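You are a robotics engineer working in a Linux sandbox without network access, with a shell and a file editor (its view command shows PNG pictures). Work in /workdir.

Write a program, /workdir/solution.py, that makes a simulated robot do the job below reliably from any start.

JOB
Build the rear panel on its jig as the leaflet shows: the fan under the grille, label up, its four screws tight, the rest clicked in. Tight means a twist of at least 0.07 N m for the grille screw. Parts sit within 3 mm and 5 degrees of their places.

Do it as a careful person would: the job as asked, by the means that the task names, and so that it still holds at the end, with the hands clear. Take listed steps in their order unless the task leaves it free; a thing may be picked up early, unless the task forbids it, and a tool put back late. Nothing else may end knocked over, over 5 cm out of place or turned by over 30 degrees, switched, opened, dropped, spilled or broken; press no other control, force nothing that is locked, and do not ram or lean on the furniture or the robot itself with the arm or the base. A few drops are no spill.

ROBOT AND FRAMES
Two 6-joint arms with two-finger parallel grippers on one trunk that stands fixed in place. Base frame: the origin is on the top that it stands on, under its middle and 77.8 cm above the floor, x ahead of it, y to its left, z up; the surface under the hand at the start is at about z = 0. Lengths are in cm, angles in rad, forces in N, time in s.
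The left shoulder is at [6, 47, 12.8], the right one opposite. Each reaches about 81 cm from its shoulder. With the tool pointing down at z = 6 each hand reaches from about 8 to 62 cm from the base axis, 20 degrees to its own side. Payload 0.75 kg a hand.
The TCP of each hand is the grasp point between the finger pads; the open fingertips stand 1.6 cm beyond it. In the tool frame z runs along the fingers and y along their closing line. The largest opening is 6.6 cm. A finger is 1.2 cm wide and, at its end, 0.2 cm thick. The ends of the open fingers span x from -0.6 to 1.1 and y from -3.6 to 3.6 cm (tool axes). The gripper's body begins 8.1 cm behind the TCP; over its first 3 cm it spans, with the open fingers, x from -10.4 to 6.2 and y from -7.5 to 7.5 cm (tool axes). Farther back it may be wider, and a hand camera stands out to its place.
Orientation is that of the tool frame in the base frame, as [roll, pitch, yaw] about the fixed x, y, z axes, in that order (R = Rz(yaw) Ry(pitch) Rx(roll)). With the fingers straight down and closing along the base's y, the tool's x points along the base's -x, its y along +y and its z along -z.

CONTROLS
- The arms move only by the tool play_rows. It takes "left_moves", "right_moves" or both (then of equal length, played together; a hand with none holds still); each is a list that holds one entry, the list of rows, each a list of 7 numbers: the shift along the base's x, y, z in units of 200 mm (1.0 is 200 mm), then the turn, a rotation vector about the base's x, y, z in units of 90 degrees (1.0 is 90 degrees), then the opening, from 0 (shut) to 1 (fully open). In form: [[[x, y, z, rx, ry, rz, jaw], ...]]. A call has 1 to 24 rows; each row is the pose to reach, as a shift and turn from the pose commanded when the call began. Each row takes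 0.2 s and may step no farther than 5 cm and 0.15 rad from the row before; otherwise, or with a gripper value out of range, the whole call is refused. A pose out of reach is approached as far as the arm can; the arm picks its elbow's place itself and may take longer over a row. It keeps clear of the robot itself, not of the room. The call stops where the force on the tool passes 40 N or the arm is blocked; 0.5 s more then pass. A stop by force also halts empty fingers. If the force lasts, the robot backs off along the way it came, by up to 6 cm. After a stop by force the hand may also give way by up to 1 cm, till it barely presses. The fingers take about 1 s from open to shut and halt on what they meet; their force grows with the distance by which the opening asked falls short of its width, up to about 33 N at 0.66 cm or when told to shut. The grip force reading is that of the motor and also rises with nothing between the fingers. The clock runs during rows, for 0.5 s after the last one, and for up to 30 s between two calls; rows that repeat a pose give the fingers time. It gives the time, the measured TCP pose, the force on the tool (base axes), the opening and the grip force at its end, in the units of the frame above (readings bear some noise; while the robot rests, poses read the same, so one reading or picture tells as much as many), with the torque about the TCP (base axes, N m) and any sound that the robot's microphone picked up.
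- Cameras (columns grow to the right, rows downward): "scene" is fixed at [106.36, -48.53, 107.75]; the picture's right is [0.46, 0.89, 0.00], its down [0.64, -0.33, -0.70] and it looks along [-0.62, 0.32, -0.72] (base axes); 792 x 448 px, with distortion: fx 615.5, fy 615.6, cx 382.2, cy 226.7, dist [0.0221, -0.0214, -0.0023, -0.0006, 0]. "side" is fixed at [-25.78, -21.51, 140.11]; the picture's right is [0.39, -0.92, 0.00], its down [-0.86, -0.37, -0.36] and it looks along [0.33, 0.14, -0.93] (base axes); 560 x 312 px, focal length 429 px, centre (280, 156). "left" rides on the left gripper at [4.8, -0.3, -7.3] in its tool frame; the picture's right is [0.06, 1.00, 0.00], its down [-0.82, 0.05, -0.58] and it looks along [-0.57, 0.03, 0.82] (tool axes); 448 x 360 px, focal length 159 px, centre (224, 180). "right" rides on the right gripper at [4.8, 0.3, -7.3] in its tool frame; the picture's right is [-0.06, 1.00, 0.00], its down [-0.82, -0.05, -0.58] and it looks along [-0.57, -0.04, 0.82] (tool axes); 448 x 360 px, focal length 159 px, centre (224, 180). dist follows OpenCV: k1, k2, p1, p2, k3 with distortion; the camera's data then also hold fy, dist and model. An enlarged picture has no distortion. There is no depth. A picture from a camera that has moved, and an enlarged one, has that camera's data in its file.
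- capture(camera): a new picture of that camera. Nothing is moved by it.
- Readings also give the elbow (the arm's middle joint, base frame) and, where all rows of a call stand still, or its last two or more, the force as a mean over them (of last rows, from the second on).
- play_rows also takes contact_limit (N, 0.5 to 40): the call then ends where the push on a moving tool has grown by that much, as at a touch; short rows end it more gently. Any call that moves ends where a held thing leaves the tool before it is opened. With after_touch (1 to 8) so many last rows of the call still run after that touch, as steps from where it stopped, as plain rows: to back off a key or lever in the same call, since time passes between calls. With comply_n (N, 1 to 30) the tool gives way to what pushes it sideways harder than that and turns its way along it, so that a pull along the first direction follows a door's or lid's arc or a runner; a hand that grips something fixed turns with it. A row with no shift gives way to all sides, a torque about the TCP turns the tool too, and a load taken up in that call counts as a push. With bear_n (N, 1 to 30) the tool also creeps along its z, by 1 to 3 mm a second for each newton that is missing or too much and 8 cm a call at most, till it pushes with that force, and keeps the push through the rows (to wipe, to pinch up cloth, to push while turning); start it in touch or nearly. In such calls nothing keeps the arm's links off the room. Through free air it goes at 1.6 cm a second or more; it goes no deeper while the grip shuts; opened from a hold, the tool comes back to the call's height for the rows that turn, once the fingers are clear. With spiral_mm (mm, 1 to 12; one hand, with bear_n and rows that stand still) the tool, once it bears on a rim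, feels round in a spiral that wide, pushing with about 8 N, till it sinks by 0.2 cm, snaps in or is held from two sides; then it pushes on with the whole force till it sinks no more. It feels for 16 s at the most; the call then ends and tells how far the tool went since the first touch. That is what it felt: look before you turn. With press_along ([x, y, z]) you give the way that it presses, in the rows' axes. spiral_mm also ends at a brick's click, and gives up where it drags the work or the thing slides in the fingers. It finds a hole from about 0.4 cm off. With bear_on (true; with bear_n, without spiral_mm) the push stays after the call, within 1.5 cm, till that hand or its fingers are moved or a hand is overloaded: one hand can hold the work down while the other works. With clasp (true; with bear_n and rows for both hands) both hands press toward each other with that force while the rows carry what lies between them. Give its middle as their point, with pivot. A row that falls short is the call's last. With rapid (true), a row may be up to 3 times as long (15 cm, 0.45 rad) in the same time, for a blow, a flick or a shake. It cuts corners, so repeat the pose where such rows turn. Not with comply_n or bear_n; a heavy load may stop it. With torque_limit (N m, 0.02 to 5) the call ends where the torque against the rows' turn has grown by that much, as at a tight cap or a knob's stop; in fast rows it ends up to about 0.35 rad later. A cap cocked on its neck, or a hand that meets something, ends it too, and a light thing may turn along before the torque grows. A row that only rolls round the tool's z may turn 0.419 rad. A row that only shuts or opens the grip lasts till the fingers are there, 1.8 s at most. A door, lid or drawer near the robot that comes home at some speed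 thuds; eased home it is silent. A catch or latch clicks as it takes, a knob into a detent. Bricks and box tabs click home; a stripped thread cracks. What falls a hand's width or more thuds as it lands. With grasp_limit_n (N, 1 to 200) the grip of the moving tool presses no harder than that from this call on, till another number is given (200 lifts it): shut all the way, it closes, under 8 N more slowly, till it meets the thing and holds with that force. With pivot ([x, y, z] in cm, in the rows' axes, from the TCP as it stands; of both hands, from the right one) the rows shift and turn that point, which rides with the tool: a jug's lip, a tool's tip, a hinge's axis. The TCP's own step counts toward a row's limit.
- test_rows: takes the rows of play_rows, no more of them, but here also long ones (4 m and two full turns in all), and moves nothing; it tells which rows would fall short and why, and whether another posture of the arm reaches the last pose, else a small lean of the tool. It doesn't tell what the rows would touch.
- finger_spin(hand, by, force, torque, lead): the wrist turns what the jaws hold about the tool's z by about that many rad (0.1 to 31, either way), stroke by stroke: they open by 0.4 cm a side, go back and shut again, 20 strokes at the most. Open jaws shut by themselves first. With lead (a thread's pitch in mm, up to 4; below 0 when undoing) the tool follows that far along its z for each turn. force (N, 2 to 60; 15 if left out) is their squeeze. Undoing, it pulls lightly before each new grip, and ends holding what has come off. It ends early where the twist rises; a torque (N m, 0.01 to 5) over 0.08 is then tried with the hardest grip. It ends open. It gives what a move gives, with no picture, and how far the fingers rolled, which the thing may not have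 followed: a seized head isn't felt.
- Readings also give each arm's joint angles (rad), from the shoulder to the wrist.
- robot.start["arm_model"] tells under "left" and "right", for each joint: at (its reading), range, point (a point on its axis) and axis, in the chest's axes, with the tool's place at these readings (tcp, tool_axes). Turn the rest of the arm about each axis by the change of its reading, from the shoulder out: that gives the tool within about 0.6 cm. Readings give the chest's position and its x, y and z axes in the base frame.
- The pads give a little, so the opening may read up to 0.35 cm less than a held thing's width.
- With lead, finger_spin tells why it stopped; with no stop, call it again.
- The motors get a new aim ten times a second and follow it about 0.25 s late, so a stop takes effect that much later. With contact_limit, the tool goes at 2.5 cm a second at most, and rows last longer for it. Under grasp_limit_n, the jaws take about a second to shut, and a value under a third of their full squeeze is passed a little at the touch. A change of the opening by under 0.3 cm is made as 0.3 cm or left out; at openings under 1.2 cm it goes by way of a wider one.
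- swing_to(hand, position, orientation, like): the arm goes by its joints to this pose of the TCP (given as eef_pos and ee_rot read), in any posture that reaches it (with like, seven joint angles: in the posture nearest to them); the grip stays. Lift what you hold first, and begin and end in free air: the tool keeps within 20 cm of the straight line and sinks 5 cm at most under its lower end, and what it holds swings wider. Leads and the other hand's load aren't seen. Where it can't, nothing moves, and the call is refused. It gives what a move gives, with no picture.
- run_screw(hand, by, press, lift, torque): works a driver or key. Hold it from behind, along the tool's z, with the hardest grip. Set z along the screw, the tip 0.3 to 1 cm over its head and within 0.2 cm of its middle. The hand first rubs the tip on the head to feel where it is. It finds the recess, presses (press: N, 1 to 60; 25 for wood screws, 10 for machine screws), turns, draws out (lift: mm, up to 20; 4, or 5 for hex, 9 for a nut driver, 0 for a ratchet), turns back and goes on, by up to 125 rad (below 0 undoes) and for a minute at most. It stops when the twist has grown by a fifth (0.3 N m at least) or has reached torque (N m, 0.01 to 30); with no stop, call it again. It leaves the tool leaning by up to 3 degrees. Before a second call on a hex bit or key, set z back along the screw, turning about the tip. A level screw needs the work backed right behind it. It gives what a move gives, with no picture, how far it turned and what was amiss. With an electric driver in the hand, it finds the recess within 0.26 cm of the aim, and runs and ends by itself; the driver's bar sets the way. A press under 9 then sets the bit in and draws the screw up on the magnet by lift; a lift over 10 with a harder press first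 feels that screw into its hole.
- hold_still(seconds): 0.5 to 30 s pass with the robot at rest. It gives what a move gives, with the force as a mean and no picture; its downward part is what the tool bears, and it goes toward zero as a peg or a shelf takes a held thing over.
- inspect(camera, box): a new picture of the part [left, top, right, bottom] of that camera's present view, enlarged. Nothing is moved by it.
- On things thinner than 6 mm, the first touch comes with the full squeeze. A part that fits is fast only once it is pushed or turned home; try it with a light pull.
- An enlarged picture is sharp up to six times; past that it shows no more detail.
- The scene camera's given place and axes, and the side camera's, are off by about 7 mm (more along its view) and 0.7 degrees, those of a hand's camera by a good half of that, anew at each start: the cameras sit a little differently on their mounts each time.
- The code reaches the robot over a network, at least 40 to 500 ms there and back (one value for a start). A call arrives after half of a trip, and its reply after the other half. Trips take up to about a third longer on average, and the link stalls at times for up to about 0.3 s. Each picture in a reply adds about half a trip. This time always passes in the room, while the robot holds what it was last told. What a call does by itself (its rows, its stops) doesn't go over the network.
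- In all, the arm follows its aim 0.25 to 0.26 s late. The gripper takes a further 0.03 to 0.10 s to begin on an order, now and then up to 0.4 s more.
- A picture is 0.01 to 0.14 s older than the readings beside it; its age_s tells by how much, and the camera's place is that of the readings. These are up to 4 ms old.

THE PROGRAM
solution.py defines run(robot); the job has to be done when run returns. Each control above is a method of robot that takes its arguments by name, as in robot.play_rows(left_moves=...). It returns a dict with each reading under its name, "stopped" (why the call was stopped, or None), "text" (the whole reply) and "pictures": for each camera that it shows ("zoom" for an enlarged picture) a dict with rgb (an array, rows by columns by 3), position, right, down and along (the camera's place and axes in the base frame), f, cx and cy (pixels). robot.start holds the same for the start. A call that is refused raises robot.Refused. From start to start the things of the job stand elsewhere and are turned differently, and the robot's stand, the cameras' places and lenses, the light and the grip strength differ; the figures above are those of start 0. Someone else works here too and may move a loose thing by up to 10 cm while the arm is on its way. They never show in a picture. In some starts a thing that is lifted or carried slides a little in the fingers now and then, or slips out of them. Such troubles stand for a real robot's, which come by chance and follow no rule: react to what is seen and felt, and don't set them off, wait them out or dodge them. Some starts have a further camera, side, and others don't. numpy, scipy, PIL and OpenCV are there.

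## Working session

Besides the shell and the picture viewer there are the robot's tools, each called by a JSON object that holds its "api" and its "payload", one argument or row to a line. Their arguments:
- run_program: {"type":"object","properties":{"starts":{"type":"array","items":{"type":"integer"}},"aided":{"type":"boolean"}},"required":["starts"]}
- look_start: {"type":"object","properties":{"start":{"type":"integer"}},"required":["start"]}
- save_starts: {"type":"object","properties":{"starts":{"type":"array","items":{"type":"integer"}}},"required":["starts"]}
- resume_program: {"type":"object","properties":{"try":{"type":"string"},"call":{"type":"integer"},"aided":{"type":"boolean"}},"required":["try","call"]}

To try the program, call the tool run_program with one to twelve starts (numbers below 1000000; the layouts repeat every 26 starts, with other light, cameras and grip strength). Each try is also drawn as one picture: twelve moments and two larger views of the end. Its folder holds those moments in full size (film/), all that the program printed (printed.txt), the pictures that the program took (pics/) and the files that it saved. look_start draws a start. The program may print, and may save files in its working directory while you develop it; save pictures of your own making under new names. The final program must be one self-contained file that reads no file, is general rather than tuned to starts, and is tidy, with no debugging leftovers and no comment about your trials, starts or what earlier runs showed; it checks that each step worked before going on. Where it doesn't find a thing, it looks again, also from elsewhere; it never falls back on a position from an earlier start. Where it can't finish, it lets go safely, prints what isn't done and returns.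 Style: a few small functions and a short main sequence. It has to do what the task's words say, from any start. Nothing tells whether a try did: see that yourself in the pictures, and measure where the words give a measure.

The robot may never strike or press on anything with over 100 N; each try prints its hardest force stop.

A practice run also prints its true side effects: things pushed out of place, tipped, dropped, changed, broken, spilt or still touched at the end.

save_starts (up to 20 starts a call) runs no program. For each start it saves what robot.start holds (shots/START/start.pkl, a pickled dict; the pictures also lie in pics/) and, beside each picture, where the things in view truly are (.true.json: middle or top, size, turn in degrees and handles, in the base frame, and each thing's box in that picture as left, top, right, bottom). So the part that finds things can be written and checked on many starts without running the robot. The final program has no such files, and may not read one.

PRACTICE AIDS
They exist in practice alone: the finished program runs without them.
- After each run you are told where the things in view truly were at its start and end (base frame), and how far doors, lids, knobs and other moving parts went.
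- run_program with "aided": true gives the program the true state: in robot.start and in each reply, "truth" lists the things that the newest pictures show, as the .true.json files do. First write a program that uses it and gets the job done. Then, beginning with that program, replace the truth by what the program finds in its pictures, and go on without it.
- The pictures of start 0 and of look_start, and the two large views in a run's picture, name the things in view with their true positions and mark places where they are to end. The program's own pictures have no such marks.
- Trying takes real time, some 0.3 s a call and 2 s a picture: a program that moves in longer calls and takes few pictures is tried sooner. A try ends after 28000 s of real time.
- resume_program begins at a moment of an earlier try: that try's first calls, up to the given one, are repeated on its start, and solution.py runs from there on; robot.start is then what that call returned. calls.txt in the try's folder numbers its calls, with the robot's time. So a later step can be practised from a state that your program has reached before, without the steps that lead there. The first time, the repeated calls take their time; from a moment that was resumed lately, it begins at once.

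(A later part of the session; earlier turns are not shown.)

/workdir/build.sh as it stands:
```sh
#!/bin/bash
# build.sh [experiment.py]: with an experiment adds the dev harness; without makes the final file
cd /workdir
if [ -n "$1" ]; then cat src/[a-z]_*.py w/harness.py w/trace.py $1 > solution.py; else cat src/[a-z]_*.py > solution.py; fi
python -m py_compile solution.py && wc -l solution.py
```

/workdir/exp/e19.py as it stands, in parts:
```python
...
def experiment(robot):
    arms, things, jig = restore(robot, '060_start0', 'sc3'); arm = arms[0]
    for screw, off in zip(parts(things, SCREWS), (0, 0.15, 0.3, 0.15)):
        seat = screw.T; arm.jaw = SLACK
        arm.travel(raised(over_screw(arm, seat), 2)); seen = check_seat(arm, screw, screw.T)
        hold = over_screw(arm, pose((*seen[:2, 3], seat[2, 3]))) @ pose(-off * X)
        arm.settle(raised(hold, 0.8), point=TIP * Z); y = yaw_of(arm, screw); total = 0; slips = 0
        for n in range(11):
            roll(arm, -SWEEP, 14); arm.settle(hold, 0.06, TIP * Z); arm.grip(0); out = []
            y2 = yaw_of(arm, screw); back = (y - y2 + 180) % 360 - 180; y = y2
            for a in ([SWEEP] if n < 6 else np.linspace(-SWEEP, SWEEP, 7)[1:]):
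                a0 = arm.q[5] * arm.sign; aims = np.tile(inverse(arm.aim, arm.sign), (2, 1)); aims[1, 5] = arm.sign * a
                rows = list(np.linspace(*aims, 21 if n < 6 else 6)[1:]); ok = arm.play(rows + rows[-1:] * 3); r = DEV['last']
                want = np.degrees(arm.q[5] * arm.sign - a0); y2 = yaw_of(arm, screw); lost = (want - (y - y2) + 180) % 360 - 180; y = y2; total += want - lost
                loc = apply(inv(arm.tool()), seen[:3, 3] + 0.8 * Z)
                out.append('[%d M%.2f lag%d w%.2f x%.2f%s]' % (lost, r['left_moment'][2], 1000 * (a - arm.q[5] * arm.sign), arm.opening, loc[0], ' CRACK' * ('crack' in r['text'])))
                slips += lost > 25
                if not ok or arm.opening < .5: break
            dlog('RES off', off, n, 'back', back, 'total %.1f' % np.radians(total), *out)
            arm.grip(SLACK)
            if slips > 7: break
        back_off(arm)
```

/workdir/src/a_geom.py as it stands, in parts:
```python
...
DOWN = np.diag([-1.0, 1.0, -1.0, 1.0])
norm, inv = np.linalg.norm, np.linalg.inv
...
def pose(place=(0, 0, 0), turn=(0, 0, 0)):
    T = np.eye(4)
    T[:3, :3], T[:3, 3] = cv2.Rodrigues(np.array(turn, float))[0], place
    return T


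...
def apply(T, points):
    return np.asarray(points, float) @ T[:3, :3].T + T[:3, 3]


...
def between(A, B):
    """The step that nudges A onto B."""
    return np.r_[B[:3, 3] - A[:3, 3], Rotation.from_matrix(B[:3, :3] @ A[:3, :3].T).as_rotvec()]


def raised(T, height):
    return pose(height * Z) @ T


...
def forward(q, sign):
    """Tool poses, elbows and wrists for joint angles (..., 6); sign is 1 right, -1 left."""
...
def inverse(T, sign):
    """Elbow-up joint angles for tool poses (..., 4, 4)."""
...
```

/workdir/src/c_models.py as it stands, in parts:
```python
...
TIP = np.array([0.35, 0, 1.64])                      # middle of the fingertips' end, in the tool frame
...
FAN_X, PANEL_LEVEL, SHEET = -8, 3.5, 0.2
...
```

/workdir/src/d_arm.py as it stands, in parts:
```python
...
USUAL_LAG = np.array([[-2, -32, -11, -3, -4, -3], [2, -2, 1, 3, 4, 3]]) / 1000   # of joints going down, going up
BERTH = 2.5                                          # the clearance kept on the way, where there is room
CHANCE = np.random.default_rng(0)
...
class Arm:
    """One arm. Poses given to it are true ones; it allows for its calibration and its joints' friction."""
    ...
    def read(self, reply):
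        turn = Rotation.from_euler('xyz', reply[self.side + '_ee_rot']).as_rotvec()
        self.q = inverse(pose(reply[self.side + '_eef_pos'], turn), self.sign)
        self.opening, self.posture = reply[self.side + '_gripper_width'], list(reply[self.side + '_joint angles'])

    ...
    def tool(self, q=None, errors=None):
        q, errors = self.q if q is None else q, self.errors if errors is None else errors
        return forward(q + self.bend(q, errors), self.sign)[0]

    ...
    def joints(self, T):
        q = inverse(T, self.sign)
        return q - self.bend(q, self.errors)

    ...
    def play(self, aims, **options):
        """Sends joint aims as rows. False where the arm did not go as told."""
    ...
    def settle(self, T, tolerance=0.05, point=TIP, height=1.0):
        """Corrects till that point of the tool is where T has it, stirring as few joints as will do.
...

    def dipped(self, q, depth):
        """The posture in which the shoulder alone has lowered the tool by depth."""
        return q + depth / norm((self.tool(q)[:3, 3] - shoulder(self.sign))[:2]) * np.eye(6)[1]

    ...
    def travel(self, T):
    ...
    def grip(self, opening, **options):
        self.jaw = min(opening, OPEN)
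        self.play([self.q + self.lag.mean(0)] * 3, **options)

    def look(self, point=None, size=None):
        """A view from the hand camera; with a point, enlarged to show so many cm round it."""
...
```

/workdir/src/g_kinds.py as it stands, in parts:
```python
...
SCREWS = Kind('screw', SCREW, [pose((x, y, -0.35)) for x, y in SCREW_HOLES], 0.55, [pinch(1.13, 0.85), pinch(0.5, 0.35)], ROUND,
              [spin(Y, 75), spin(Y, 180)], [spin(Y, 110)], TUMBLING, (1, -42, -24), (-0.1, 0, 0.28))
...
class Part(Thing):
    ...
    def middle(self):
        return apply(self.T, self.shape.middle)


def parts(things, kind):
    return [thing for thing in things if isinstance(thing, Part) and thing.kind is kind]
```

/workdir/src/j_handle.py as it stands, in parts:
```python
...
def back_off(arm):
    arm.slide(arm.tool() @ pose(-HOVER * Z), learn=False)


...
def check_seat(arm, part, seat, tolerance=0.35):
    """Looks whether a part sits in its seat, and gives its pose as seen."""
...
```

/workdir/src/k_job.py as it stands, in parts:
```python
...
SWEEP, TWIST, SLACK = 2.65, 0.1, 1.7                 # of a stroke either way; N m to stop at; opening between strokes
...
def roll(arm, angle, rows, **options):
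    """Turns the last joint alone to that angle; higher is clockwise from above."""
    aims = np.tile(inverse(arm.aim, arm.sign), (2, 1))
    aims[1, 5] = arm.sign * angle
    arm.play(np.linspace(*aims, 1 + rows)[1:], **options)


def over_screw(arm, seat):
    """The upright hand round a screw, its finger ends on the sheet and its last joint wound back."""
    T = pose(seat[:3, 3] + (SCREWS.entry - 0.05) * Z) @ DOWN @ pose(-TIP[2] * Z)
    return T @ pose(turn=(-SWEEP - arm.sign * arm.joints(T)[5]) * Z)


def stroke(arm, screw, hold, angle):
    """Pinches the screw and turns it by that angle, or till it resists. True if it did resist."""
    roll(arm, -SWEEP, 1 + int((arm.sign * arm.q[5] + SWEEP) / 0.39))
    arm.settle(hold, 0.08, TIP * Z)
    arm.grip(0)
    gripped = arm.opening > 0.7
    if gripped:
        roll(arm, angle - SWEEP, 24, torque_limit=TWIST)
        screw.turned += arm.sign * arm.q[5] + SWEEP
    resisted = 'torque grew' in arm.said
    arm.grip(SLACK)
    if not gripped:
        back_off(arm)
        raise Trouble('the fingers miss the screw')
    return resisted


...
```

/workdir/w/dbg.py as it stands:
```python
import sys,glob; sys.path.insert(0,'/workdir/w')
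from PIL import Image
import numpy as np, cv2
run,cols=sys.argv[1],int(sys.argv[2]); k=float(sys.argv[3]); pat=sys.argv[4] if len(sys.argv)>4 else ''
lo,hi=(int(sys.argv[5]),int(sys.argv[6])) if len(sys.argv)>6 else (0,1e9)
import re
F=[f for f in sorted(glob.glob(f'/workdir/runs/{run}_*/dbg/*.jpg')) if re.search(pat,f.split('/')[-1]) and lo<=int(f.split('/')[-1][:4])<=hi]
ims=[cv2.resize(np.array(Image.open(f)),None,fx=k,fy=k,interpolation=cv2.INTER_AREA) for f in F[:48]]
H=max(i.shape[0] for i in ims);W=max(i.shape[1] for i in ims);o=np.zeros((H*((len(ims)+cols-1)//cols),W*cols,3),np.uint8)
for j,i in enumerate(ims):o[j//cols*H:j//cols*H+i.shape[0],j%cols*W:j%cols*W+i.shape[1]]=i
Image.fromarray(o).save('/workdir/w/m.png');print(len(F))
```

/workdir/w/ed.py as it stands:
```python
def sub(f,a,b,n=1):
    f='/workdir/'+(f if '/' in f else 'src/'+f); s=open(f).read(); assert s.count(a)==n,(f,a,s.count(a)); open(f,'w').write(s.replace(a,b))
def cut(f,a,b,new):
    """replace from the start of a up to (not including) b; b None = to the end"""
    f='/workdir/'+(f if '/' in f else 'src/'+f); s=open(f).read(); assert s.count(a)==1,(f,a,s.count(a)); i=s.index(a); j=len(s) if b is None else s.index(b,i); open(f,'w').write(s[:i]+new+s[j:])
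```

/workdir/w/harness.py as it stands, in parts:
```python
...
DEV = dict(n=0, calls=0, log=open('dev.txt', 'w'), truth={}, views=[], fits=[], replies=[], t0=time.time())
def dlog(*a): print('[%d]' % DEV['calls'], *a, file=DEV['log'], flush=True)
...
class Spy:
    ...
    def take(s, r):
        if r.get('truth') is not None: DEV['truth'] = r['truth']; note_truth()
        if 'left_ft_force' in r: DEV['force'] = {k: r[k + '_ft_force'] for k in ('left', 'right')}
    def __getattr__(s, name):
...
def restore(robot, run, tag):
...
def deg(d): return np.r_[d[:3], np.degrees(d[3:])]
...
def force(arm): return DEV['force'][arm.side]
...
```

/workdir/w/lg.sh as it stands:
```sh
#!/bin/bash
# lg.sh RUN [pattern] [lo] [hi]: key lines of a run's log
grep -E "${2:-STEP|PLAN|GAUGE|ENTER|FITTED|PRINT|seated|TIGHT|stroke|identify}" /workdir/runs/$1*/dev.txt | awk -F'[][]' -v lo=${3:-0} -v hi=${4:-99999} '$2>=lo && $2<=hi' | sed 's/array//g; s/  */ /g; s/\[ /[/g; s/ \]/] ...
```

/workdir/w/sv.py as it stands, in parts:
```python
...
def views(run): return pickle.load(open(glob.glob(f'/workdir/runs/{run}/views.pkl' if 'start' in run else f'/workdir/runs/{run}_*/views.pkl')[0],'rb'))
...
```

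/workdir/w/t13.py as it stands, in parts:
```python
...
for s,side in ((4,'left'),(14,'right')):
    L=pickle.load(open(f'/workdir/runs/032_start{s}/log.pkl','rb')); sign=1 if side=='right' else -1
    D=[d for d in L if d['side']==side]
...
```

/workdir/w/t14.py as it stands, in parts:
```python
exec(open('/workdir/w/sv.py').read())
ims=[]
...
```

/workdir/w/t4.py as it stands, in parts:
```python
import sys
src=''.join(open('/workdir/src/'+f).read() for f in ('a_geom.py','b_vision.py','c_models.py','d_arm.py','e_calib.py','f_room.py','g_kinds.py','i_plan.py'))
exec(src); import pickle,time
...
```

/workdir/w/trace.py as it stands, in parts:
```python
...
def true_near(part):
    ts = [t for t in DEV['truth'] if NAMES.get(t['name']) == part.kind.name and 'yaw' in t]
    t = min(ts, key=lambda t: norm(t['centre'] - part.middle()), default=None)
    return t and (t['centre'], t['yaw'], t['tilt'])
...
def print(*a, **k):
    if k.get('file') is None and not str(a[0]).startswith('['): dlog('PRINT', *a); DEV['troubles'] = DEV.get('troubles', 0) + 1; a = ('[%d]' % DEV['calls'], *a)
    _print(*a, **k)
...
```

```bash
cd /workdir; cat > w/t15.py <<'E'
exec(open('/workdir/w/sv.py').read())
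run=sys.argv[1]
R=pickle.load(open(glob.glob(f'/workdir/runs/{run}_*/replies.pkl')[0],'rb')); st=pickle.load(open(glob.glob(f'/workdir/runs/{run}_*/ck_end.pkl')[0],'rb'))
a=Arm.__new__(Arm); vars(a).update(st['arms'][0]); V=views(run)
seats=[t['T'][:3,3] for t in st['things'] if t.get('kind')=='screw']
calls=[int(l[1:l.index(']')]) for l in open(glob.glob(f'/workdir/runs/{run}_*/dev.txt')[0]) if 'torque_limit' in l]
by={r['call']:r for r in R}
for c in calls:
  if any(c+k in [v['call'] for v in V] for k in (2,3)):
    out=[]
    for r in (by[c-1],by[c]):
        a.read(r); T=a.tool(); s=min(seats,key=lambda s:norm(s-T[:3,3])); s=np.r_[s[:2],3.7]
        out.append('%s tilt %.1f w %.2f g %.0f M %.2f F %s'%(apply(inv(T),s)-(0,0,1.64),np.degrees(np.arccos(-T[2,2])),a.opening,r['left_grasp_force'],r['left_moment'][2],r['left_ft_force']))
    print(c,*out,by[c]['stopped'] and 'STOP',sep=' | ')
E
python w/t15.py 063; W=250 w/lg.sh 063 "bear_n|fit grommet" 1040 1190; python w/dbg.py 063 5 .8 'grommet|rocker|inlet|port' 1059 1190
```

```text
[0] | 752 | [ 0.05 -0.02 -0.06] tilt 0.5 w 0.78 g 34 M 0.04 F [1.9, -5.4, 0.0] | [ 0.04  0.01 -0.05] tilt 0.6 w 0.78 g 33 M -0.02 F [0.7, -1.5, 0.6] | STOP
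[0] | 764 | [ 0.37  0.03 -0.01] tilt 0.1 w 0.78 g 32 M -0.03 F [2.7, -5.9, 4.6] | [ 0.33 -0.02  0.08] tilt 1.0 w 0.76 g 33 M 0.14 F [5.4, -10.5, 0.5] | None
[0] | 770 | [ 0.43 -0.01 -0.07] tilt 0.3 w 0.78 g 33 M 0.04 F [-0.3, 0.2, -0.4] | [0.68 0.01 0.01] tilt 0.5 w 0.78 g 33 M -0.10 F [0.9, 0.6, 0.5] | STOP
[0] | 779 | [ 0.36  0.02 -0.03] tilt 0.3 w 0.74 g 33 M 0.00 F [0.9, -2.8, 1.5] | [ 0.34  0.01 -0.  ] tilt 0.4 w 0.74 g 33 M -0.03 F [-1.2, 0.3, 0.6] | STOP
[0] | 842 | [ 0.39 -0.02 -0.08] tilt 0.6 w 0.80 g 33 M -0.03 F [4.0, -6.9, 4.8] | [ 0.31 -0.04  0.09] tilt 0.7 w 0.80 g 33 M 0.07 F [5.2, -10.3, 0.7] | None
[0] | 848 | [ 0.49 -0.01 -0.1 ] tilt 0.6 w 0.78 g 33 M 0.06 F [3.7, -3.7, 1.2] | [ 0.44 -0.03  0.19] tilt 1.0 w 0.74 g 33 M 0.18 F [5.8, -8.4, -5.3] | None
[0] | 856 | [ 0.44 -0.   -0.09] tilt 0.2 w 0.78 g 33 M -0.02 F [2.7, -4.4, -0.3] | [ 0.57 -0.05  0.02] tilt 0.1 w 0.78 g 33 M -0.13 F [-0.2, 0.1, -0.7] | STOP
[0] | 864 | [ 0.32 -0.02 -0.01] tilt 0.0 w 0.74 g 33 M -0.02 F [0.1, -0.4, 0.5] | [ 0.41 -0.04  0.01] tilt 0.0 w 0.72 g 33 M -0.03 F [-3.6, 6.4, 0.5] | STOP
[0] | 915 | [ 0.29  0.02 -0.02] tilt 0.2 w 0.74 g 34 M 0.02 F [4.6, -7.3, 3.2] | [ 0.23 -0.03  0.14] tilt 0.8 w 0.74 g 33 M 0.11 F [5.4, -10.4, 0.7] | None
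[0] | 924 | [ 0.34 -0.02 -0.09] tilt 0.2 w 0.78 g 33 M 0.01 F [2.8, -4.3, 2.0] | [ 0.57 -0.01 -0.03] tilt 0.4 w 0.78 g 33 M -0.03 F [-2.8, 3.3, 0.2] | STOP
[0] | 931 | [ 0.32  0.01 -0.01] tilt 0.1 w 0.72 g 34 M 0.01 F [0.5, -2.8, 0.6] | [ 0.51 -0.02  0.02] tilt 0.5 w 0.74 g 33 M -0.07 F [-3.3, 3.3, 0.0] | STOP
[0] | 991 | [ 0.37  0.01 -0.06] tilt 0.6 w 0.78 g 34 M 0.04 F [-1.7, 3.6, 0.7] | [ 0.37 -0.03  0.14] tilt 0.8 w 0.78 g 33 M 0.08 F [2.3, -5.1, -4.3] | None
[0] | 998 | [ 0.41 -0.01  0.02] tilt 0.3 w 0.74 g 33 M 0.01 F [-1.9, 4.9, 0.2] | [ 0.45 -0.01  0.07] tilt 0.2 w 0.74 g 33 M -0.07 F [2.9, -4.0, -0.3] | STOP
[0] | 1006 | [ 0.34 -0.01 -0.05] tilt 0.5 w 0.80 g 33 M 0.05 F [-1.5, 2.4, 0.3] | [ 0.41 -0.02  0.03] tilt 0.5 w 0.74 g 32 M -0.03 F [2.0, -3.6, 0.1] | STOP
[1058] play_rows left {'left_moves': 3, 'bear_n': 25, 'spiral_mm': 4, 'press_along': [0, 0, -1]} t 2151.8 [28.13, 12.28, 5.71] F [-2.3, 2.8, -0.8] w 0.99 32.7 stopped in row 3 (left hand): it sank and bears again, or is held from two sides; the comma
[1081] play_rows left {'left_moves': 3, 'bear_n': 25, 'spiral_mm': 4, 'press_along': [0, 0, -1]} t 2193.3 [24.47, 12.7, 5.43] F [-0.5, 1.2, -1.2] w 2.98 33.3 stopped in row 3 (left hand): it sank and bears again, or is held from two sides; the comman
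[1120] play_rows left {'left_moves': 3, 'bear_n': 25, 'spiral_mm': 4, 'press_along': [0, 0, -1]} t 2261.0 [23.99, -3.82, 5.86] F [-0.8, 3.6, -1.9] w 0.47 32.2 stopped in row 3 (left hand): it sank and bears again, or is held from two sides; the comma
[1124] STEP fit grommet 1
[1128] fit grommet share 0.81 moved [-0.08 -0.07 0.05 -0.26 0.12 -3.54] at [15.32 -29.89 0.12]
[1141] fit grommet share 0.49 moved [0.04 0.11 -0.13 3.42 1.55 -0.45] at [15.31 -29.71 3.07]
[1143] fit grommet share 0.54 moved [-0. 0. -0.01 0.16 0.12 -0.72] at [28.92 -2.12 5.06]
[1151] fit grommet share 0.55 moved [-0. -0.01 0. -0.4 -0.05 -1.03] at [28.9 -1.92 4.36]
[1156] play_rows right {'right_moves': 3, 'bear_n': 25, 'spiral_mm': 4, 'press_along': [0, 0, -1]} t 2326.7 [28.67, -2.23, 5.55] F [-0.1, -0.9, 6.4] w 2.13 33.0 stopped in row 3 (right hand): it sank and bears again, or is held from two sides; the co
[1160] fit grommet share 0.85 moved [-0.04 -0. 0.11 -0.57 0.36 0.05] at [28.87 -1.93 3.09]
[1160] STEP fit grommet 2
[1163] fit grommet share 0.94 moved [-0.01 0.04 0.05 -0.01 0.35 0.25] at [23.6 -46.92 0.09]
[1169] fit grommet share 0.52 moved [0.13 0.01 -0.02 3.41 -1.13 -0.99] at [23.91 -46.91 3.64]
[1172] fit grommet share 0.55 moved [-0. 0.01 -0.02 0. 0.23 0.28] at [28.66 -6.28 5.32]
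[1176] fit grommet share 0.65 moved [0. -0.09 0.12 -2.4 -2.37 -0.16] at [28.84 -6.35 4.56]
[1185] play_rows right {'right_moves': 3, 'bear_n': 25, 'spiral_mm': 4, 'press_along': [0, 0, -1]} t 2383.5 [28.64, -6.84, 5.82] F [0.9, 0.1, 5.1] w 2.15 33.5 stopped in row 3 (right hand): it sank and bears again, or is held from two sides; the comm
[1189] fit grommet share 0.50 moved [0.05 -0. 0.32 4.12 -0.78 0.04] at [28.94 -6.32 3.3]
[1189] PRINT fit grommet 2: the grommet is not where it was
21
```

```bash
cd /workdir; grep bear_n runs/063*/dev.txt | sed 's/.*the commanded pose is now the measured one//' | cut -c1-250; python w/dbg.py 063 5 .7 'grommet|rocker|inlet|port' 1059 1190
```

```text
21
```

View /workdir/w/m.png

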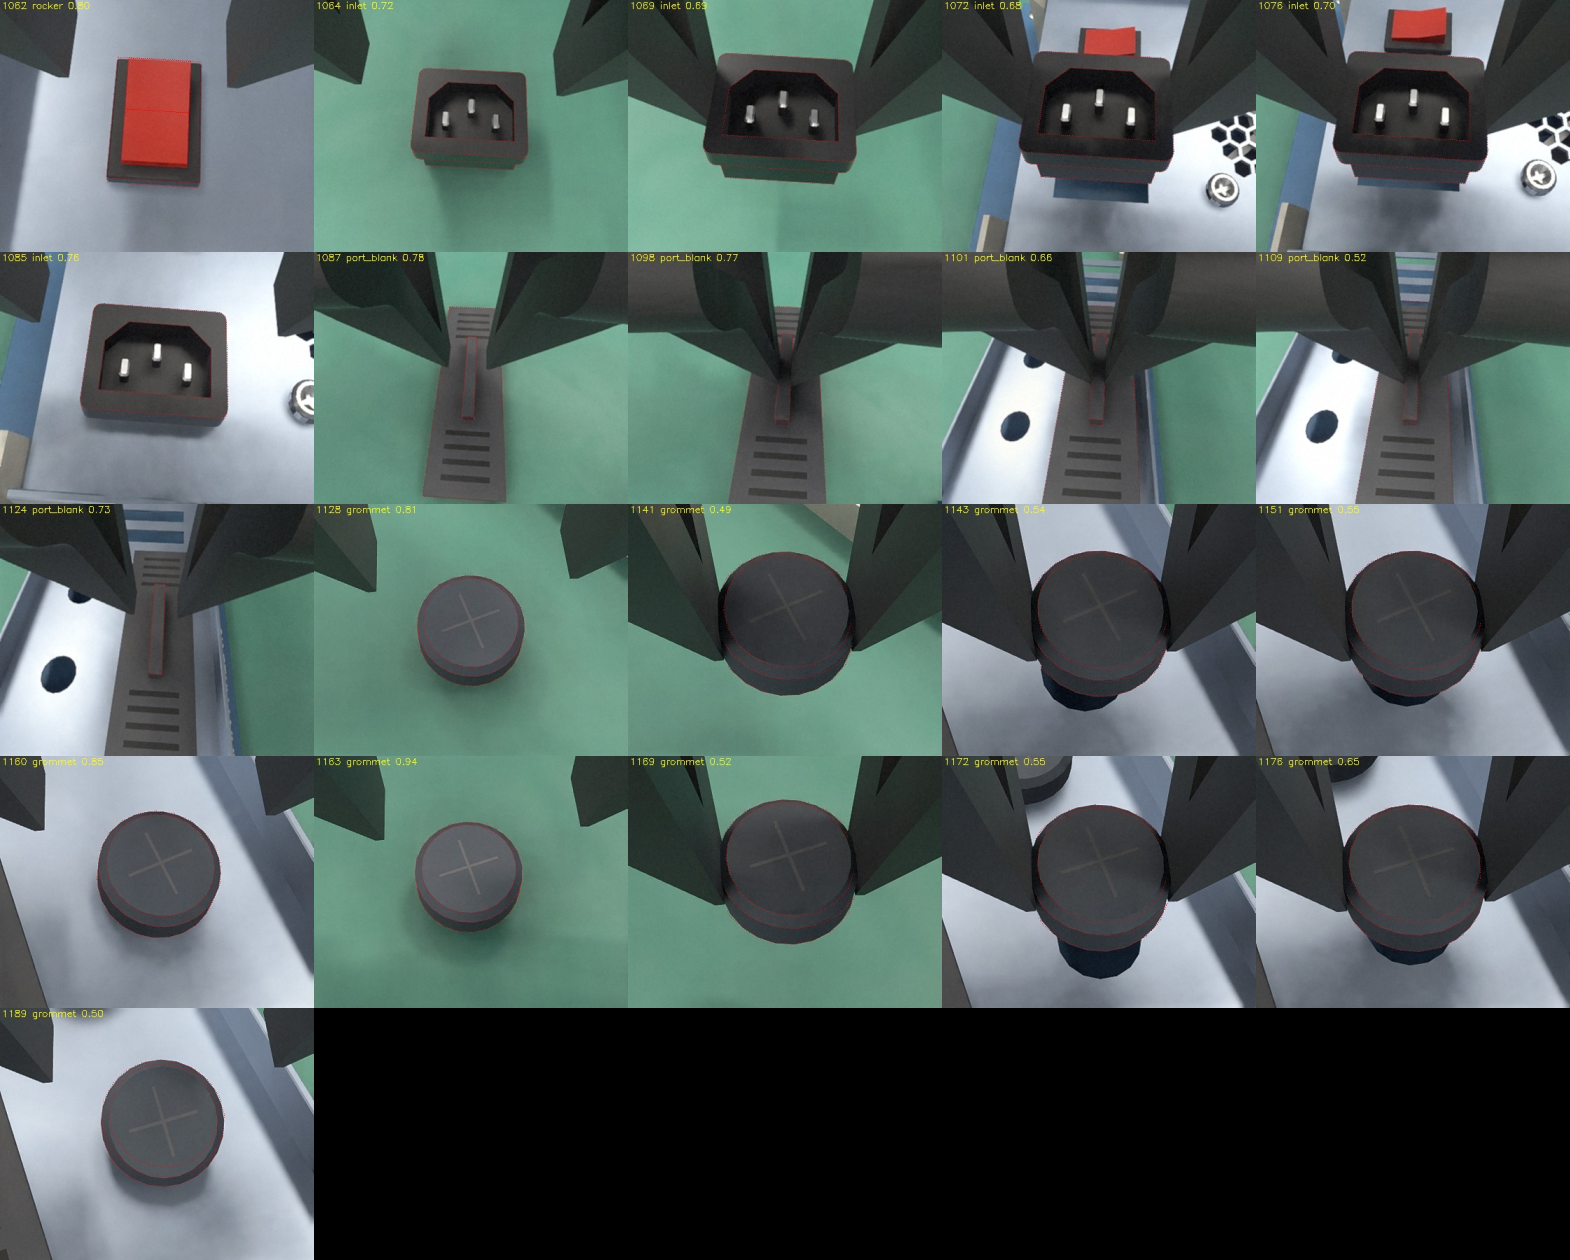

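```bash
cd /workdir; grep bear_n runs/063*/dev.txt | sed 's/.*press_along//; s/stopped in row[^;]*; the commanded pose is now the measured one//g' | cut -c60-400; grep -c heard runs/063*/dev.txt; grep heard runs/04[5-9]*/dev.txt runs/05*/dev.txt | cut -c1-420 | head -8
```

```text
-0.8] w 0.99 32.7  the left tool went since the first touch: [-0.06, -0.02, -1.28] | heard: snap | 
1.2] w 2.98 33.3  the left tool went since the first touch: [-0.04, 0.05, -1.66] | heard: snap | 
-1.9] w 0.47 32.2  the left tool went since the first touch: [-0.04, 0.05, -0.18] | heard: snap | 
 6.4] w 2.13 33.0  the right tool went since the first touch: [-0.12, -0.27, -0.69] | 
.1] w 2.15 33.5  the right tool went since the first touch: [-0.14, -0.27, -0.5] | 
3
runs/045_start0/dev.txt:[344] play_rows left {'left_moves': 4} t 604.4 [24.01, 12.98, 5.36] F [-2.4, 3.4, 23.8] w 2.28 32.7  heard: snap
runs/045_start0/dev.txt:[344] -1 [ 0.01 -0.03 -0.11 -0.5  -0.31 -0.27] [-2.4, 3.4, 23.8] heard: snap
runs/045_start0/dev.txt:[347] play_rows left {'left_moves': 8} t 610.8 [24.0, 13.0, 5.34] F [-0.1, 0.1, 3.9] w 2.28 33.1 stopped in row 7 (left hand): the force on the tool passed its limit at 50 N (the readings are from after the stop); the commanded pose is now the measured one heard: pop | stops so far: 2, the hardest at 50 N | stopped in row 7 (left hand): the force on the tool passed its limit at 50 N (the readi
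runs/045_start0/dev.txt:[347] REBASE [-0.05 -0.02  2.25 -1.17 -0.47 -0.28] ["left joints allow a turn about the tool's z of: [5.585, -0.349]", 'heard: pop', 'stops so far: 2, the hardest at 50 N', 'stopped in row 7 (left hand): the force on the tool passed its limit at 50 N (the readings are from after the stop); the commanded pose is now the measured one']
runs/045_start0/dev.txt:[347] -2.5 [ 0.02 -0.06 -0.11 -1.29 -0.68 -0.12] [-0.1, 0.1, 3.9] heard: pop | stops so far: 2, the hardest at 50 N | stopped in row 7 (left hand): the force on the tool passed its limit at 50 N (the readings are from after the stop); the commanded pose is now the measured one
runs/045_start0/dev.txt:[351] play_rows left {'left_moves': 3} t 616.2 [24.06, 13.01, 5.37] F [1.2, -0.8, -0.7] w 3.48 0.0  heard: snap | stops so far: 3, the hardest at 53 N
runs/045_start0/dev.txt:[426] play_rows right {'right_moves': 4} t 745.8 [28.77, -6.72, 5.62] F [0.8, 1.5, 22.6] w 2.15 32.9  heard: snap | stops so far: 3, the hardest at 53 N
runs/045_start0/dev.txt:[426] -1 [ 0.06  0.04 -0.11  0.38 -0.16 -0.04] [0.8, 1.5, 22.6] heard: snap | stops so far: 3, the hardest at 53 N
```

```bash
cd /workdir; cat > w/t16.py <<'E'
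exec(open('/workdir/w/sv.py').read())
def jac(q,sign):
    T=forward(q+1e-4*np.eye(7,6,-1),sign)[0]; return np.array([between(T[0],t) for t in T[1:]]).T/1e-4*np.repeat([.01,1],3)[:,None]
for s,side in ((4,'left'),(14,'right')):
    L=pickle.load(open(f'/workdir/runs/032_start{s}/log.pkl','rb')); sign=1 if side=='right' else -1
    D=[d for d in L if d['side']==side]
    tau=np.array([jac(d['q'],sign).T@np.r_[d['F'],d['M']] for d in D]); sl=np.array([d['aims'][-1]-d['q'] for d in D])
    for j in range(6):
        ok=abs(sl[:,j]-np.median(sl[:,j]))<.04; c=np.polyfit(sl[ok,j],tau[ok,j],1); print(side,j+1,'K %.1f off %.2f r %.2f sd tau %.2f'%(-c[0],c[1],np.corrcoef(sl[ok,j],tau[ok,j])[0,1],tau[ok,j].std()))
E
python w/t16.py
```

```text
[0] left 1 K 19.5 off -0.04 r -0.18 sd tau 0.31
[0] left 2 K 49.9 off -0.97 r -0.54 sd tau 1.34
[0] left 3 K 182.8 off -1.06 r -0.69 sd tau 1.98
[0] left 4 K -8.7 off 0.00 r 0.17 sd tau 0.19
[0] left 5 K 3.1 off -0.14 r -0.01 sd tau 1.10
[0] left 6 K 0.6 off -0.00 r -0.10 sd tau 0.03
[0] right 1 K 49.0 off -0.04 r -0.35 sd tau 0.32
[0] right 2 K 47.3 off -0.87 r -0.55 sd tau 1.25
[0] right 3 K 190.8 off -1.15 r -0.73 sd tau 1.81
[0] right 4 K -3.0 off -0.03 r 0.06 sd tau 0.16
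[0] right 5 K 7.9 off -0.13 r -0.03 sd tau 1.05
[0] right 6 K 2.8 off 0.00 r -0.38 sd tau 0.03
```

```bash
cd /workdir; cat > w/t16.py <<'E'
exec(open('/workdir/w/sv.py').read())
def jac(q,sign):
    T=forward(q+1e-4*np.eye(7,6,-1),sign)[0]; return np.array([between(T[0],t) for t in T[1:]]).T/1e-4*np.repeat([.01,1],3)[:,None]
for s,side in ((4,'left'),(14,'right')):
    L=pickle.load(open(f'/workdir/runs/032_start{s}/log.pkl','rb')); sign=1 if side=='right' else -1
    D=[d for d in L if d['side']==side]; sl=np.array([d['aims'][-1]-d['q'] for d in D]); ok=(abs(sl-np.median(sl,0))<.04).all(1); D=list(compress(D,ok)); sl=sl[ok]
    J=np.array([jac(d['q'],sign) for d in D]); F=np.array([d['F'] for d in D]); M=np.array([d['M'] for d in D]); print(side,len(D),'sd F',F.std(0),'M',M.std(0))
    Ji=np.linalg.inv(J.transpose(0,2,1))   # wrench = Ji @ tau
    for name,rows,Y in (('F',slice(0,3),F),('M',slice(3,6),M)):
        A=np.concatenate([Ji[:,rows]*sl[:,None,:],Ji[:,rows]],2).reshape(-1,12); c=np.linalg.lstsq(A,Y.ravel(),rcond=None)[0]; print(name,'K',-c[:6],'off',c[6:],'res',(A@c-Y.ravel()).std())
E
python w/t16.py
```

```text
[0] left 145 sd F [3.34 5.04 3.27] M [0.15 0.12 0.07]
[0] F K [ 20.03  69.09  98.22   5.15 -43.85 -10.12] off [-0.05 -1.01 -0.53 -0.13  0.07  0.03] res 2.6653599289240626
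[0] M K [-2.5  -3.01  4.01 -1.08 13.42  0.5 ] off [ 0.05 -0.02 -0.13  0.02 -0.02 -0.  ] res 0.09741680385013138
[0] right 145 sd F [1.87 5.23 3.18] M [0.18 0.08 0.05]
[0] F K [ 43.01  61.3  110.83 278.42 -72.86 -10.13] off [-0.66 -0.43 -0.17  1.74  0.35  0.59] res 2.3782686199566014
[0] M K [-0.38 -4.64  2.2   4.15 12.68  0.87] off [-0.04 -0.   -0.11 -0.02 -0.02  0.  ] res 0.09696689932485884
```

```bash
cd /workdir; python - <<'E'
exec(open('/workdir/w/ed.py').read())
sub('d_arm.py','''BERTH = 2.5 ''','''STIFFNESS = np.array([8000, 8000, 8000, 1000, 1000, 1000])                       # of the joints, in N cm per rad
BERTH = 2.5 ''')
sub('d_arm.py','''    def dipped(self''','''    def pressing(self, q, point, force):
        """The joint aims with which that point of the tool, in this posture, presses straight down."""
        heights = (self.tool(q + 1e-3 * np.eye(7, 6, -1)) @ pose(point))[:, 2, 3]
        return q + self.lag.mean(0) - force * 1e3 * (heights[1:] - heights[0]) / STIFFNESS

    def dipped(self''')
E
cat > exp/e20.py <<'E'
def yaw_of(arm, screw):
    arm.look(screw.middle(), 4); return true_near(screw)[1]
def experiment(robot):
    arms, things, jig = restore(robot, '063_start0', 'rocker1'); mounted = raised(jig.T, PANEL_LEVEL)
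    for arm, x in zip(arms, (-3.3, 7.3)):
        arm.jaw = 0; T = pose(apply(mounted, (x, 1.5, SHEET))) @ DOWN @ pose(-TIP); arm.travel(raised(T, 2)); arm.settle(raised(T, 0.1)); q = arm.joints(T)
        for F in (5, 10, 20, 30, 0):
            arm.play([*np.linspace(inverse(arm.aim, arm.sign), arm.pressing(q, TIP, F), 4), *[arm.pressing(q, TIP, F)] * 3])
            dlog('RES', arm.side, F, force(arm), deg(between(T @ pose(TIP), arm.tool() @ pose(TIP))), (1000 * (arm.q - q)).round())
        back_off(arm)
    arm = arms[0]
    for screw, forces in zip(sorted(parts(things, SCREWS), key=lambda s: -s.T[1, 3]), ((0, 4, 4, 8, 8, 12), (8, 8, 8, 12, 12), (8, 12), (4, 8))):
        seat = raised(screw.T, 0.42) if screw.T[2, 3] < 3 else screw.T; arm.jaw = SLACK
        arm.travel(raised(over_screw(arm, seat), 2)); seen = check_seat(arm, screw, raised(seat, -.42))
        hold = over_screw(arm, pose((*seen[:2, 3], seat[2, 3]))) @ pose(-0.35 * X)
        arm.settle(raised(hold, 0.8), point=TIP * Z); y = yaw_of(arm, screw)
        for F in forces:
            arm.settle(hold, 0.08, TIP * Z); arm.play([arm.pressing(arm.q, TIP, F)] * 3); arm.jaw = 0; arm.play([inverse(arm.aim, arm.sign)] * 3); out = []
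            for a in (0, 0.5, 1.0):
                if a: roll(arm, a - SWEEP, 8)
                r = DEV['last']; y2 = yaw_of(arm, screw); turned = (y - y2 + 180) % 360 - 180; y = y2
                loc = apply(inv(arm.tool()), np.r_[seen[:2, 3], 3.7])
                out.append('[%d M%.2f w%.2f x%.2f z%.2f Fz%.0f%s]' % (turned, r['left_moment'][2], arm.opening, loc[0], loc[2] - 1.64, r['left_ft_force'][2], ' CRACK' * ('heard' in r['text'])))
            dlog('RES', screw.T[:2, 3].round(), F, *out)
            arm.grip(SLACK); roll(arm, -SWEEP, 4)
        back_off(arm)
E
./build.sh exp/e20.py; ls runs/063*/ck*
```

```text
1706 solution.py
runs/063_start0/ck_end.pkl
runs/063_start0/ck_grommet1.pkl
runs/063_start0/ck_grommet2.pkl
runs/063_start0/ck_inlet1.pkl
runs/063_start0/ck_portblank1.pkl
runs/063_start0/ck_rocker1.pkl
runs/063_start0/ck_t1.pkl
runs/063_start0/ck_t2.pkl
runs/063_start0/ck_t3.pkl
runs/063_start0/ck_t4.pkl
```

{"api": "resume_program", "payload": {
  "try": "063_start0",
  "call": 1011,
  "aided": true
}}

```text
start 0: the program ran to its end; ended at 2390 s after 219 calls; force stops 7, the hardest at 48 N; side effects: none; picture: runs/064_start0/film.png
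truly, at the start (base frame, cm): exhaust fan middle [15.1, -4.4, 1.3], turned -85.0 degrees; rear panel middle [40.4, 1.8, 0.8], turned -90.0 degrees; grille screw middle [32.8, -8.6, 0.7], turned 41.0 degrees; grille screw middle [26.7, -5.8, 1.4], turned -34.0 degrees; grille screw middle [36.3, -19.0, 0.4], turned 0.0 degrees; power inlet middle [33.5, 45.3, 1.3], turned 176.0 degrees; snap-in rocker middle [25.5, 34.8, 0.8], turned -49.0 degrees; port blank middle [33.0, 25.5, 0.9], turned -155.0 degrees; grommet middle [22.8, -46.9, 0.7], turned 113.0 degrees; grommet middle [14.6, -30.0, 0.7], turned 161.0 degrees; slot blank middle [49.0, 23.5, 0.9], turned -67.0 degrees; slot blank middle [40.6, 37.5, 0.9], turned 177.0 degrees; slot blank middle [21.9, 27.4, 0.9], turned -115.0 degrees; slot blank middle [17.6, 15.4, 0.9], turned -177.0 degrees; cross screwdriver middle [34.5, -28.6, 10.1], turned -90.0 degrees; rear panel leaflet middle [59.3, -2.6, 13.3], turned -89.0 degrees
truly, at the end (base frame, cm): exhaust fan middle [25.8, 6.0, 2.3], turned -90.0 degrees; rear panel middle [25.8, -2.0, 4.3], turned -90.0 degrees; grille screw middle [23.3, 8.5, 3.4], turned 142.0 degrees; grille screw middle [28.3, 3.5, 3.4], turned -159.0 degrees; grille screw middle [23.3, 3.5, 3.4], turned 77.0 degrees; grille screw middle [28.3, 8.5, 3.4], turned -164.0 degrees; power inlet middle [33.5, 45.3, 1.3], turned 176.0 degrees; snap-in rocker middle [25.5, 34.8, 0.8], turned -49.0 degrees; port blank middle [33.0, 25.5, 0.9], turned -155.0 degrees; grommet middle [22.8, -46.9, 0.7], turned 113.0 degrees; grommet middle [14.6, -30.0, 0.7], turned 161.0 degrees; slot blank middle [49.0, 23.5, 0.9], turned -67.0 degrees; slot blank middle [40.6, 37.5, 0.9], turned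 177.0 degrees; slot blank middle [21.9, 27.4, 0.9], turned -115.0 degrees; slot blank middle [17.6, 15.4, 0.9], turned -177.0 degrees; exhaust fan rotor middle [25.8, 6.0, 2.2], turned to 3.4 degrees (shut 0.0, open 360.0)
truly, parts that move: exhaust fan rotor turns from 0 (shut) to 360 (open) degrees: -0 at the start, -0.3 to 3.4 on the way, 3.4 at the end
[1230] Traceback (most recent call last):
  File "solution.py", line 1578, in run
    try: experiment(Spy(robot))
         ~~~~~~~~~~^^^^^^^^^^^^
  File "solution.py", line 1698, in experiment
    arm.settle(hold, 0.08, TIP * Z); arm.play([arm.pressing(arm.q, TIP, F)] * 3); arm.jaw = 0; arm.play([inverse(arm.aim, arm.sign)] * 3); out = []
                                     ~~~~~~~~^^^^^^^^^^^^^^^^^^^^^^^^^^^^^^^^^^^
  File "solution.py", line 485, in play
    reply = self.robot.play_rows(**{self.side + '_moves': [rows]}, **options)
  File "solution.py", line 1520, in call
    r = getattr(s.r, name)(**k); s.take(r); DEV['last'] = r
           ~~~~~~~~~~~~^^
Refused: row 1 steps farther than a row can; nothing moved

[1230] real 496 s, 1230 calls
```

```bash
cd /workdir; W=300 w/lg.sh 064 "RES|PRINT"; grep -c heard runs/064*/dev.txt
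```

```text
[1015] RES left 5 [-0.4, -1.7, 13.5] [-0.06 0.14 -0.09 0.28 0.21 0.06] [-1. 0. 3. 1. 3. 0.]
[1016] RES left 10 [4.4, -9.8, 31.1] [-0.05 0.15 -0.09 0.06 -0.03 0.06] [0. -4. 10. -1. -5. 1.]
[1018] RES left 20 [0.8, 0.1, -0.9] [-0.08 0.16 -0.08 0.05 0.08 0.06] [-0. -4. 10. 1. -4. 0.]
[1020] RES left 30 [0.4, 0.3, -0.7] [-0.08 0.15 -0.08 0.06 -0.03 0.06] [1. -5. 11. -1. -6. 2.]
[1021] RES left 0 [-2.8, 6.3, -2.4] [-0.04 0.04 0.05 -0.17 -0.15 0.07] [1. -5. 8. -1. -6. 2.]
[1036] RES right 5 [1.3, 1.6, 12.9] [-0.11 -0.12 -0.15 -0.08 0.17 0.06] [-0. -1. 7. 2. -3. -2.]
[1037] RES right 10 [5.1, 8.7, 29.6] [-0.1 -0.12 -0.15 -0.07 0.05 0.11] [1. -1. 8. 0. -5. -2.]
[1039] RES right 20 [0.1, -2.2, -2.6] [-0.16 -0.26 -0.13 -0.42 0.33 0.11] [-0. -1. 7. 1. 4. -3.]
[1041] RES right 30 [0.9, 1.2, -1.4] [-0.21 -0.29 -0.1 -0.46 -0. -0.] [3. -5. 11. -5. 0. 5.]
[1042] RES right 0 [-2.6, -4.7, -2.5] [-0.21 -0.21 -0.01 -0.41 0.06 -0.01] [3. -4. 7. -3. 4. 4.]
[1064] RES [29. 9.] 0 [0 M0.02 w0.74 x0.24 z-0.05 Fz1] [1 M0.18 w0.78 x0.34 z-0.01 Fz0] [1 M0.18 w0.74 x0.50 z0.14 Fz0]
[1075] RES [29. 9.] 4 [0 M0.00 w0.78 x0.34 z-0.11 Fz9] [16 M0.11 w0.78 x0.40 z-0.08 Fz6] [11 M0.18 w0.80 x0.47 z-0.08 Fz4]
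[1087] RES [29. 9.] 4 [1 M-0.02 w0.78 x0.32 z-0.10 Fz13] [2 M0.13 w0.78 x0.51 z-0.10 Fz12] [4 M0.14 w0.80 x0.64 z-0.08 Fz5]
[1100] RES [29. 9.] 8 [0 M-0.04 w0.78 x0.44 z-0.11 Fz25] [4 M0.15 w0.78 x0.47 z-0.11 Fz17] [5 M0.22 w0.78 x0.40 z-0.09 Fz16]
[1114] RES [29. 9.] 8 [0 M-0.01 w0.78 x0.48 z-0.08 Fz22] [4 M0.17 w0.80 x0.58 z-0.10 Fz18] [3 M0.14 w0.78 x0.63 z-0.09 Fz15]
[1127] RES [29. 9.] 12 [0 M0.00 w0.78 x0.52 z-0.07 Fz0] [0 M0.10 w0.74 x0.52 z-0.00 Fz-0] [0 M0.17 w0.72 x0.65 z0.06 Fz-0]
[1151] RES [24. 9.] 8 [1 M-0.03 w0.78 x0.47 z-0.07 Fz22] [26 M0.22 w0.78 x0.45 z-0.08 Fz16] [11 M0.20 w0.80 x0.39 z-0.06 Fz13]
[1165] RES [24. 9.] 8 [0 M0.03 w0.78 x0.42 z-0.08 Fz21] [10 M0.15 w0.78 x0.45 z-0.07 Fz17] [4 M0.25 w0.78 x0.28 z-0.08 Fz17]
[1175] RES [24. 9.] 8 [0 M-0.03 w0.78 x0.50 z-0.06 Fz19] [4 M0.20 w0.80 x0.59 z-0.08 Fz15] [3 M0.14 w0.74 x0.53 z-0.05 Fz16]
[1187] RES [24. 9.] 12 [0 M-0.02 w0.78 x0.37 z-0.09 Fz-3] [0 M0.20 w0.78 x0.51 z-0.05 Fz-4] [0 M0.10 w0.74 x0.59 z-0.01 Fz-5]
[1200] RES [24. 9.] 12 [0 M-0.02 w1.03 x0.53 z-0.07 Fz-0] [0 M0.15 w0.78 x0.72 z-0.06 Fz-0] [0 M0.14 w0.72 x0.74 z0.04 Fz-0]
[1226] RES [29. 4.] 8 [0 M-0.04 w0.78 x0.40 z-0.09 Fz22] [15 M0.11 w0.78 x0.40 z-0.08 Fz17] [13 M0.26 w0.78 x0.30 z-0.08 Fz18]
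[1230] PRINT Traceback (most recent call last):
[1230] PRINT real 496 s, 1230 calls
0
```

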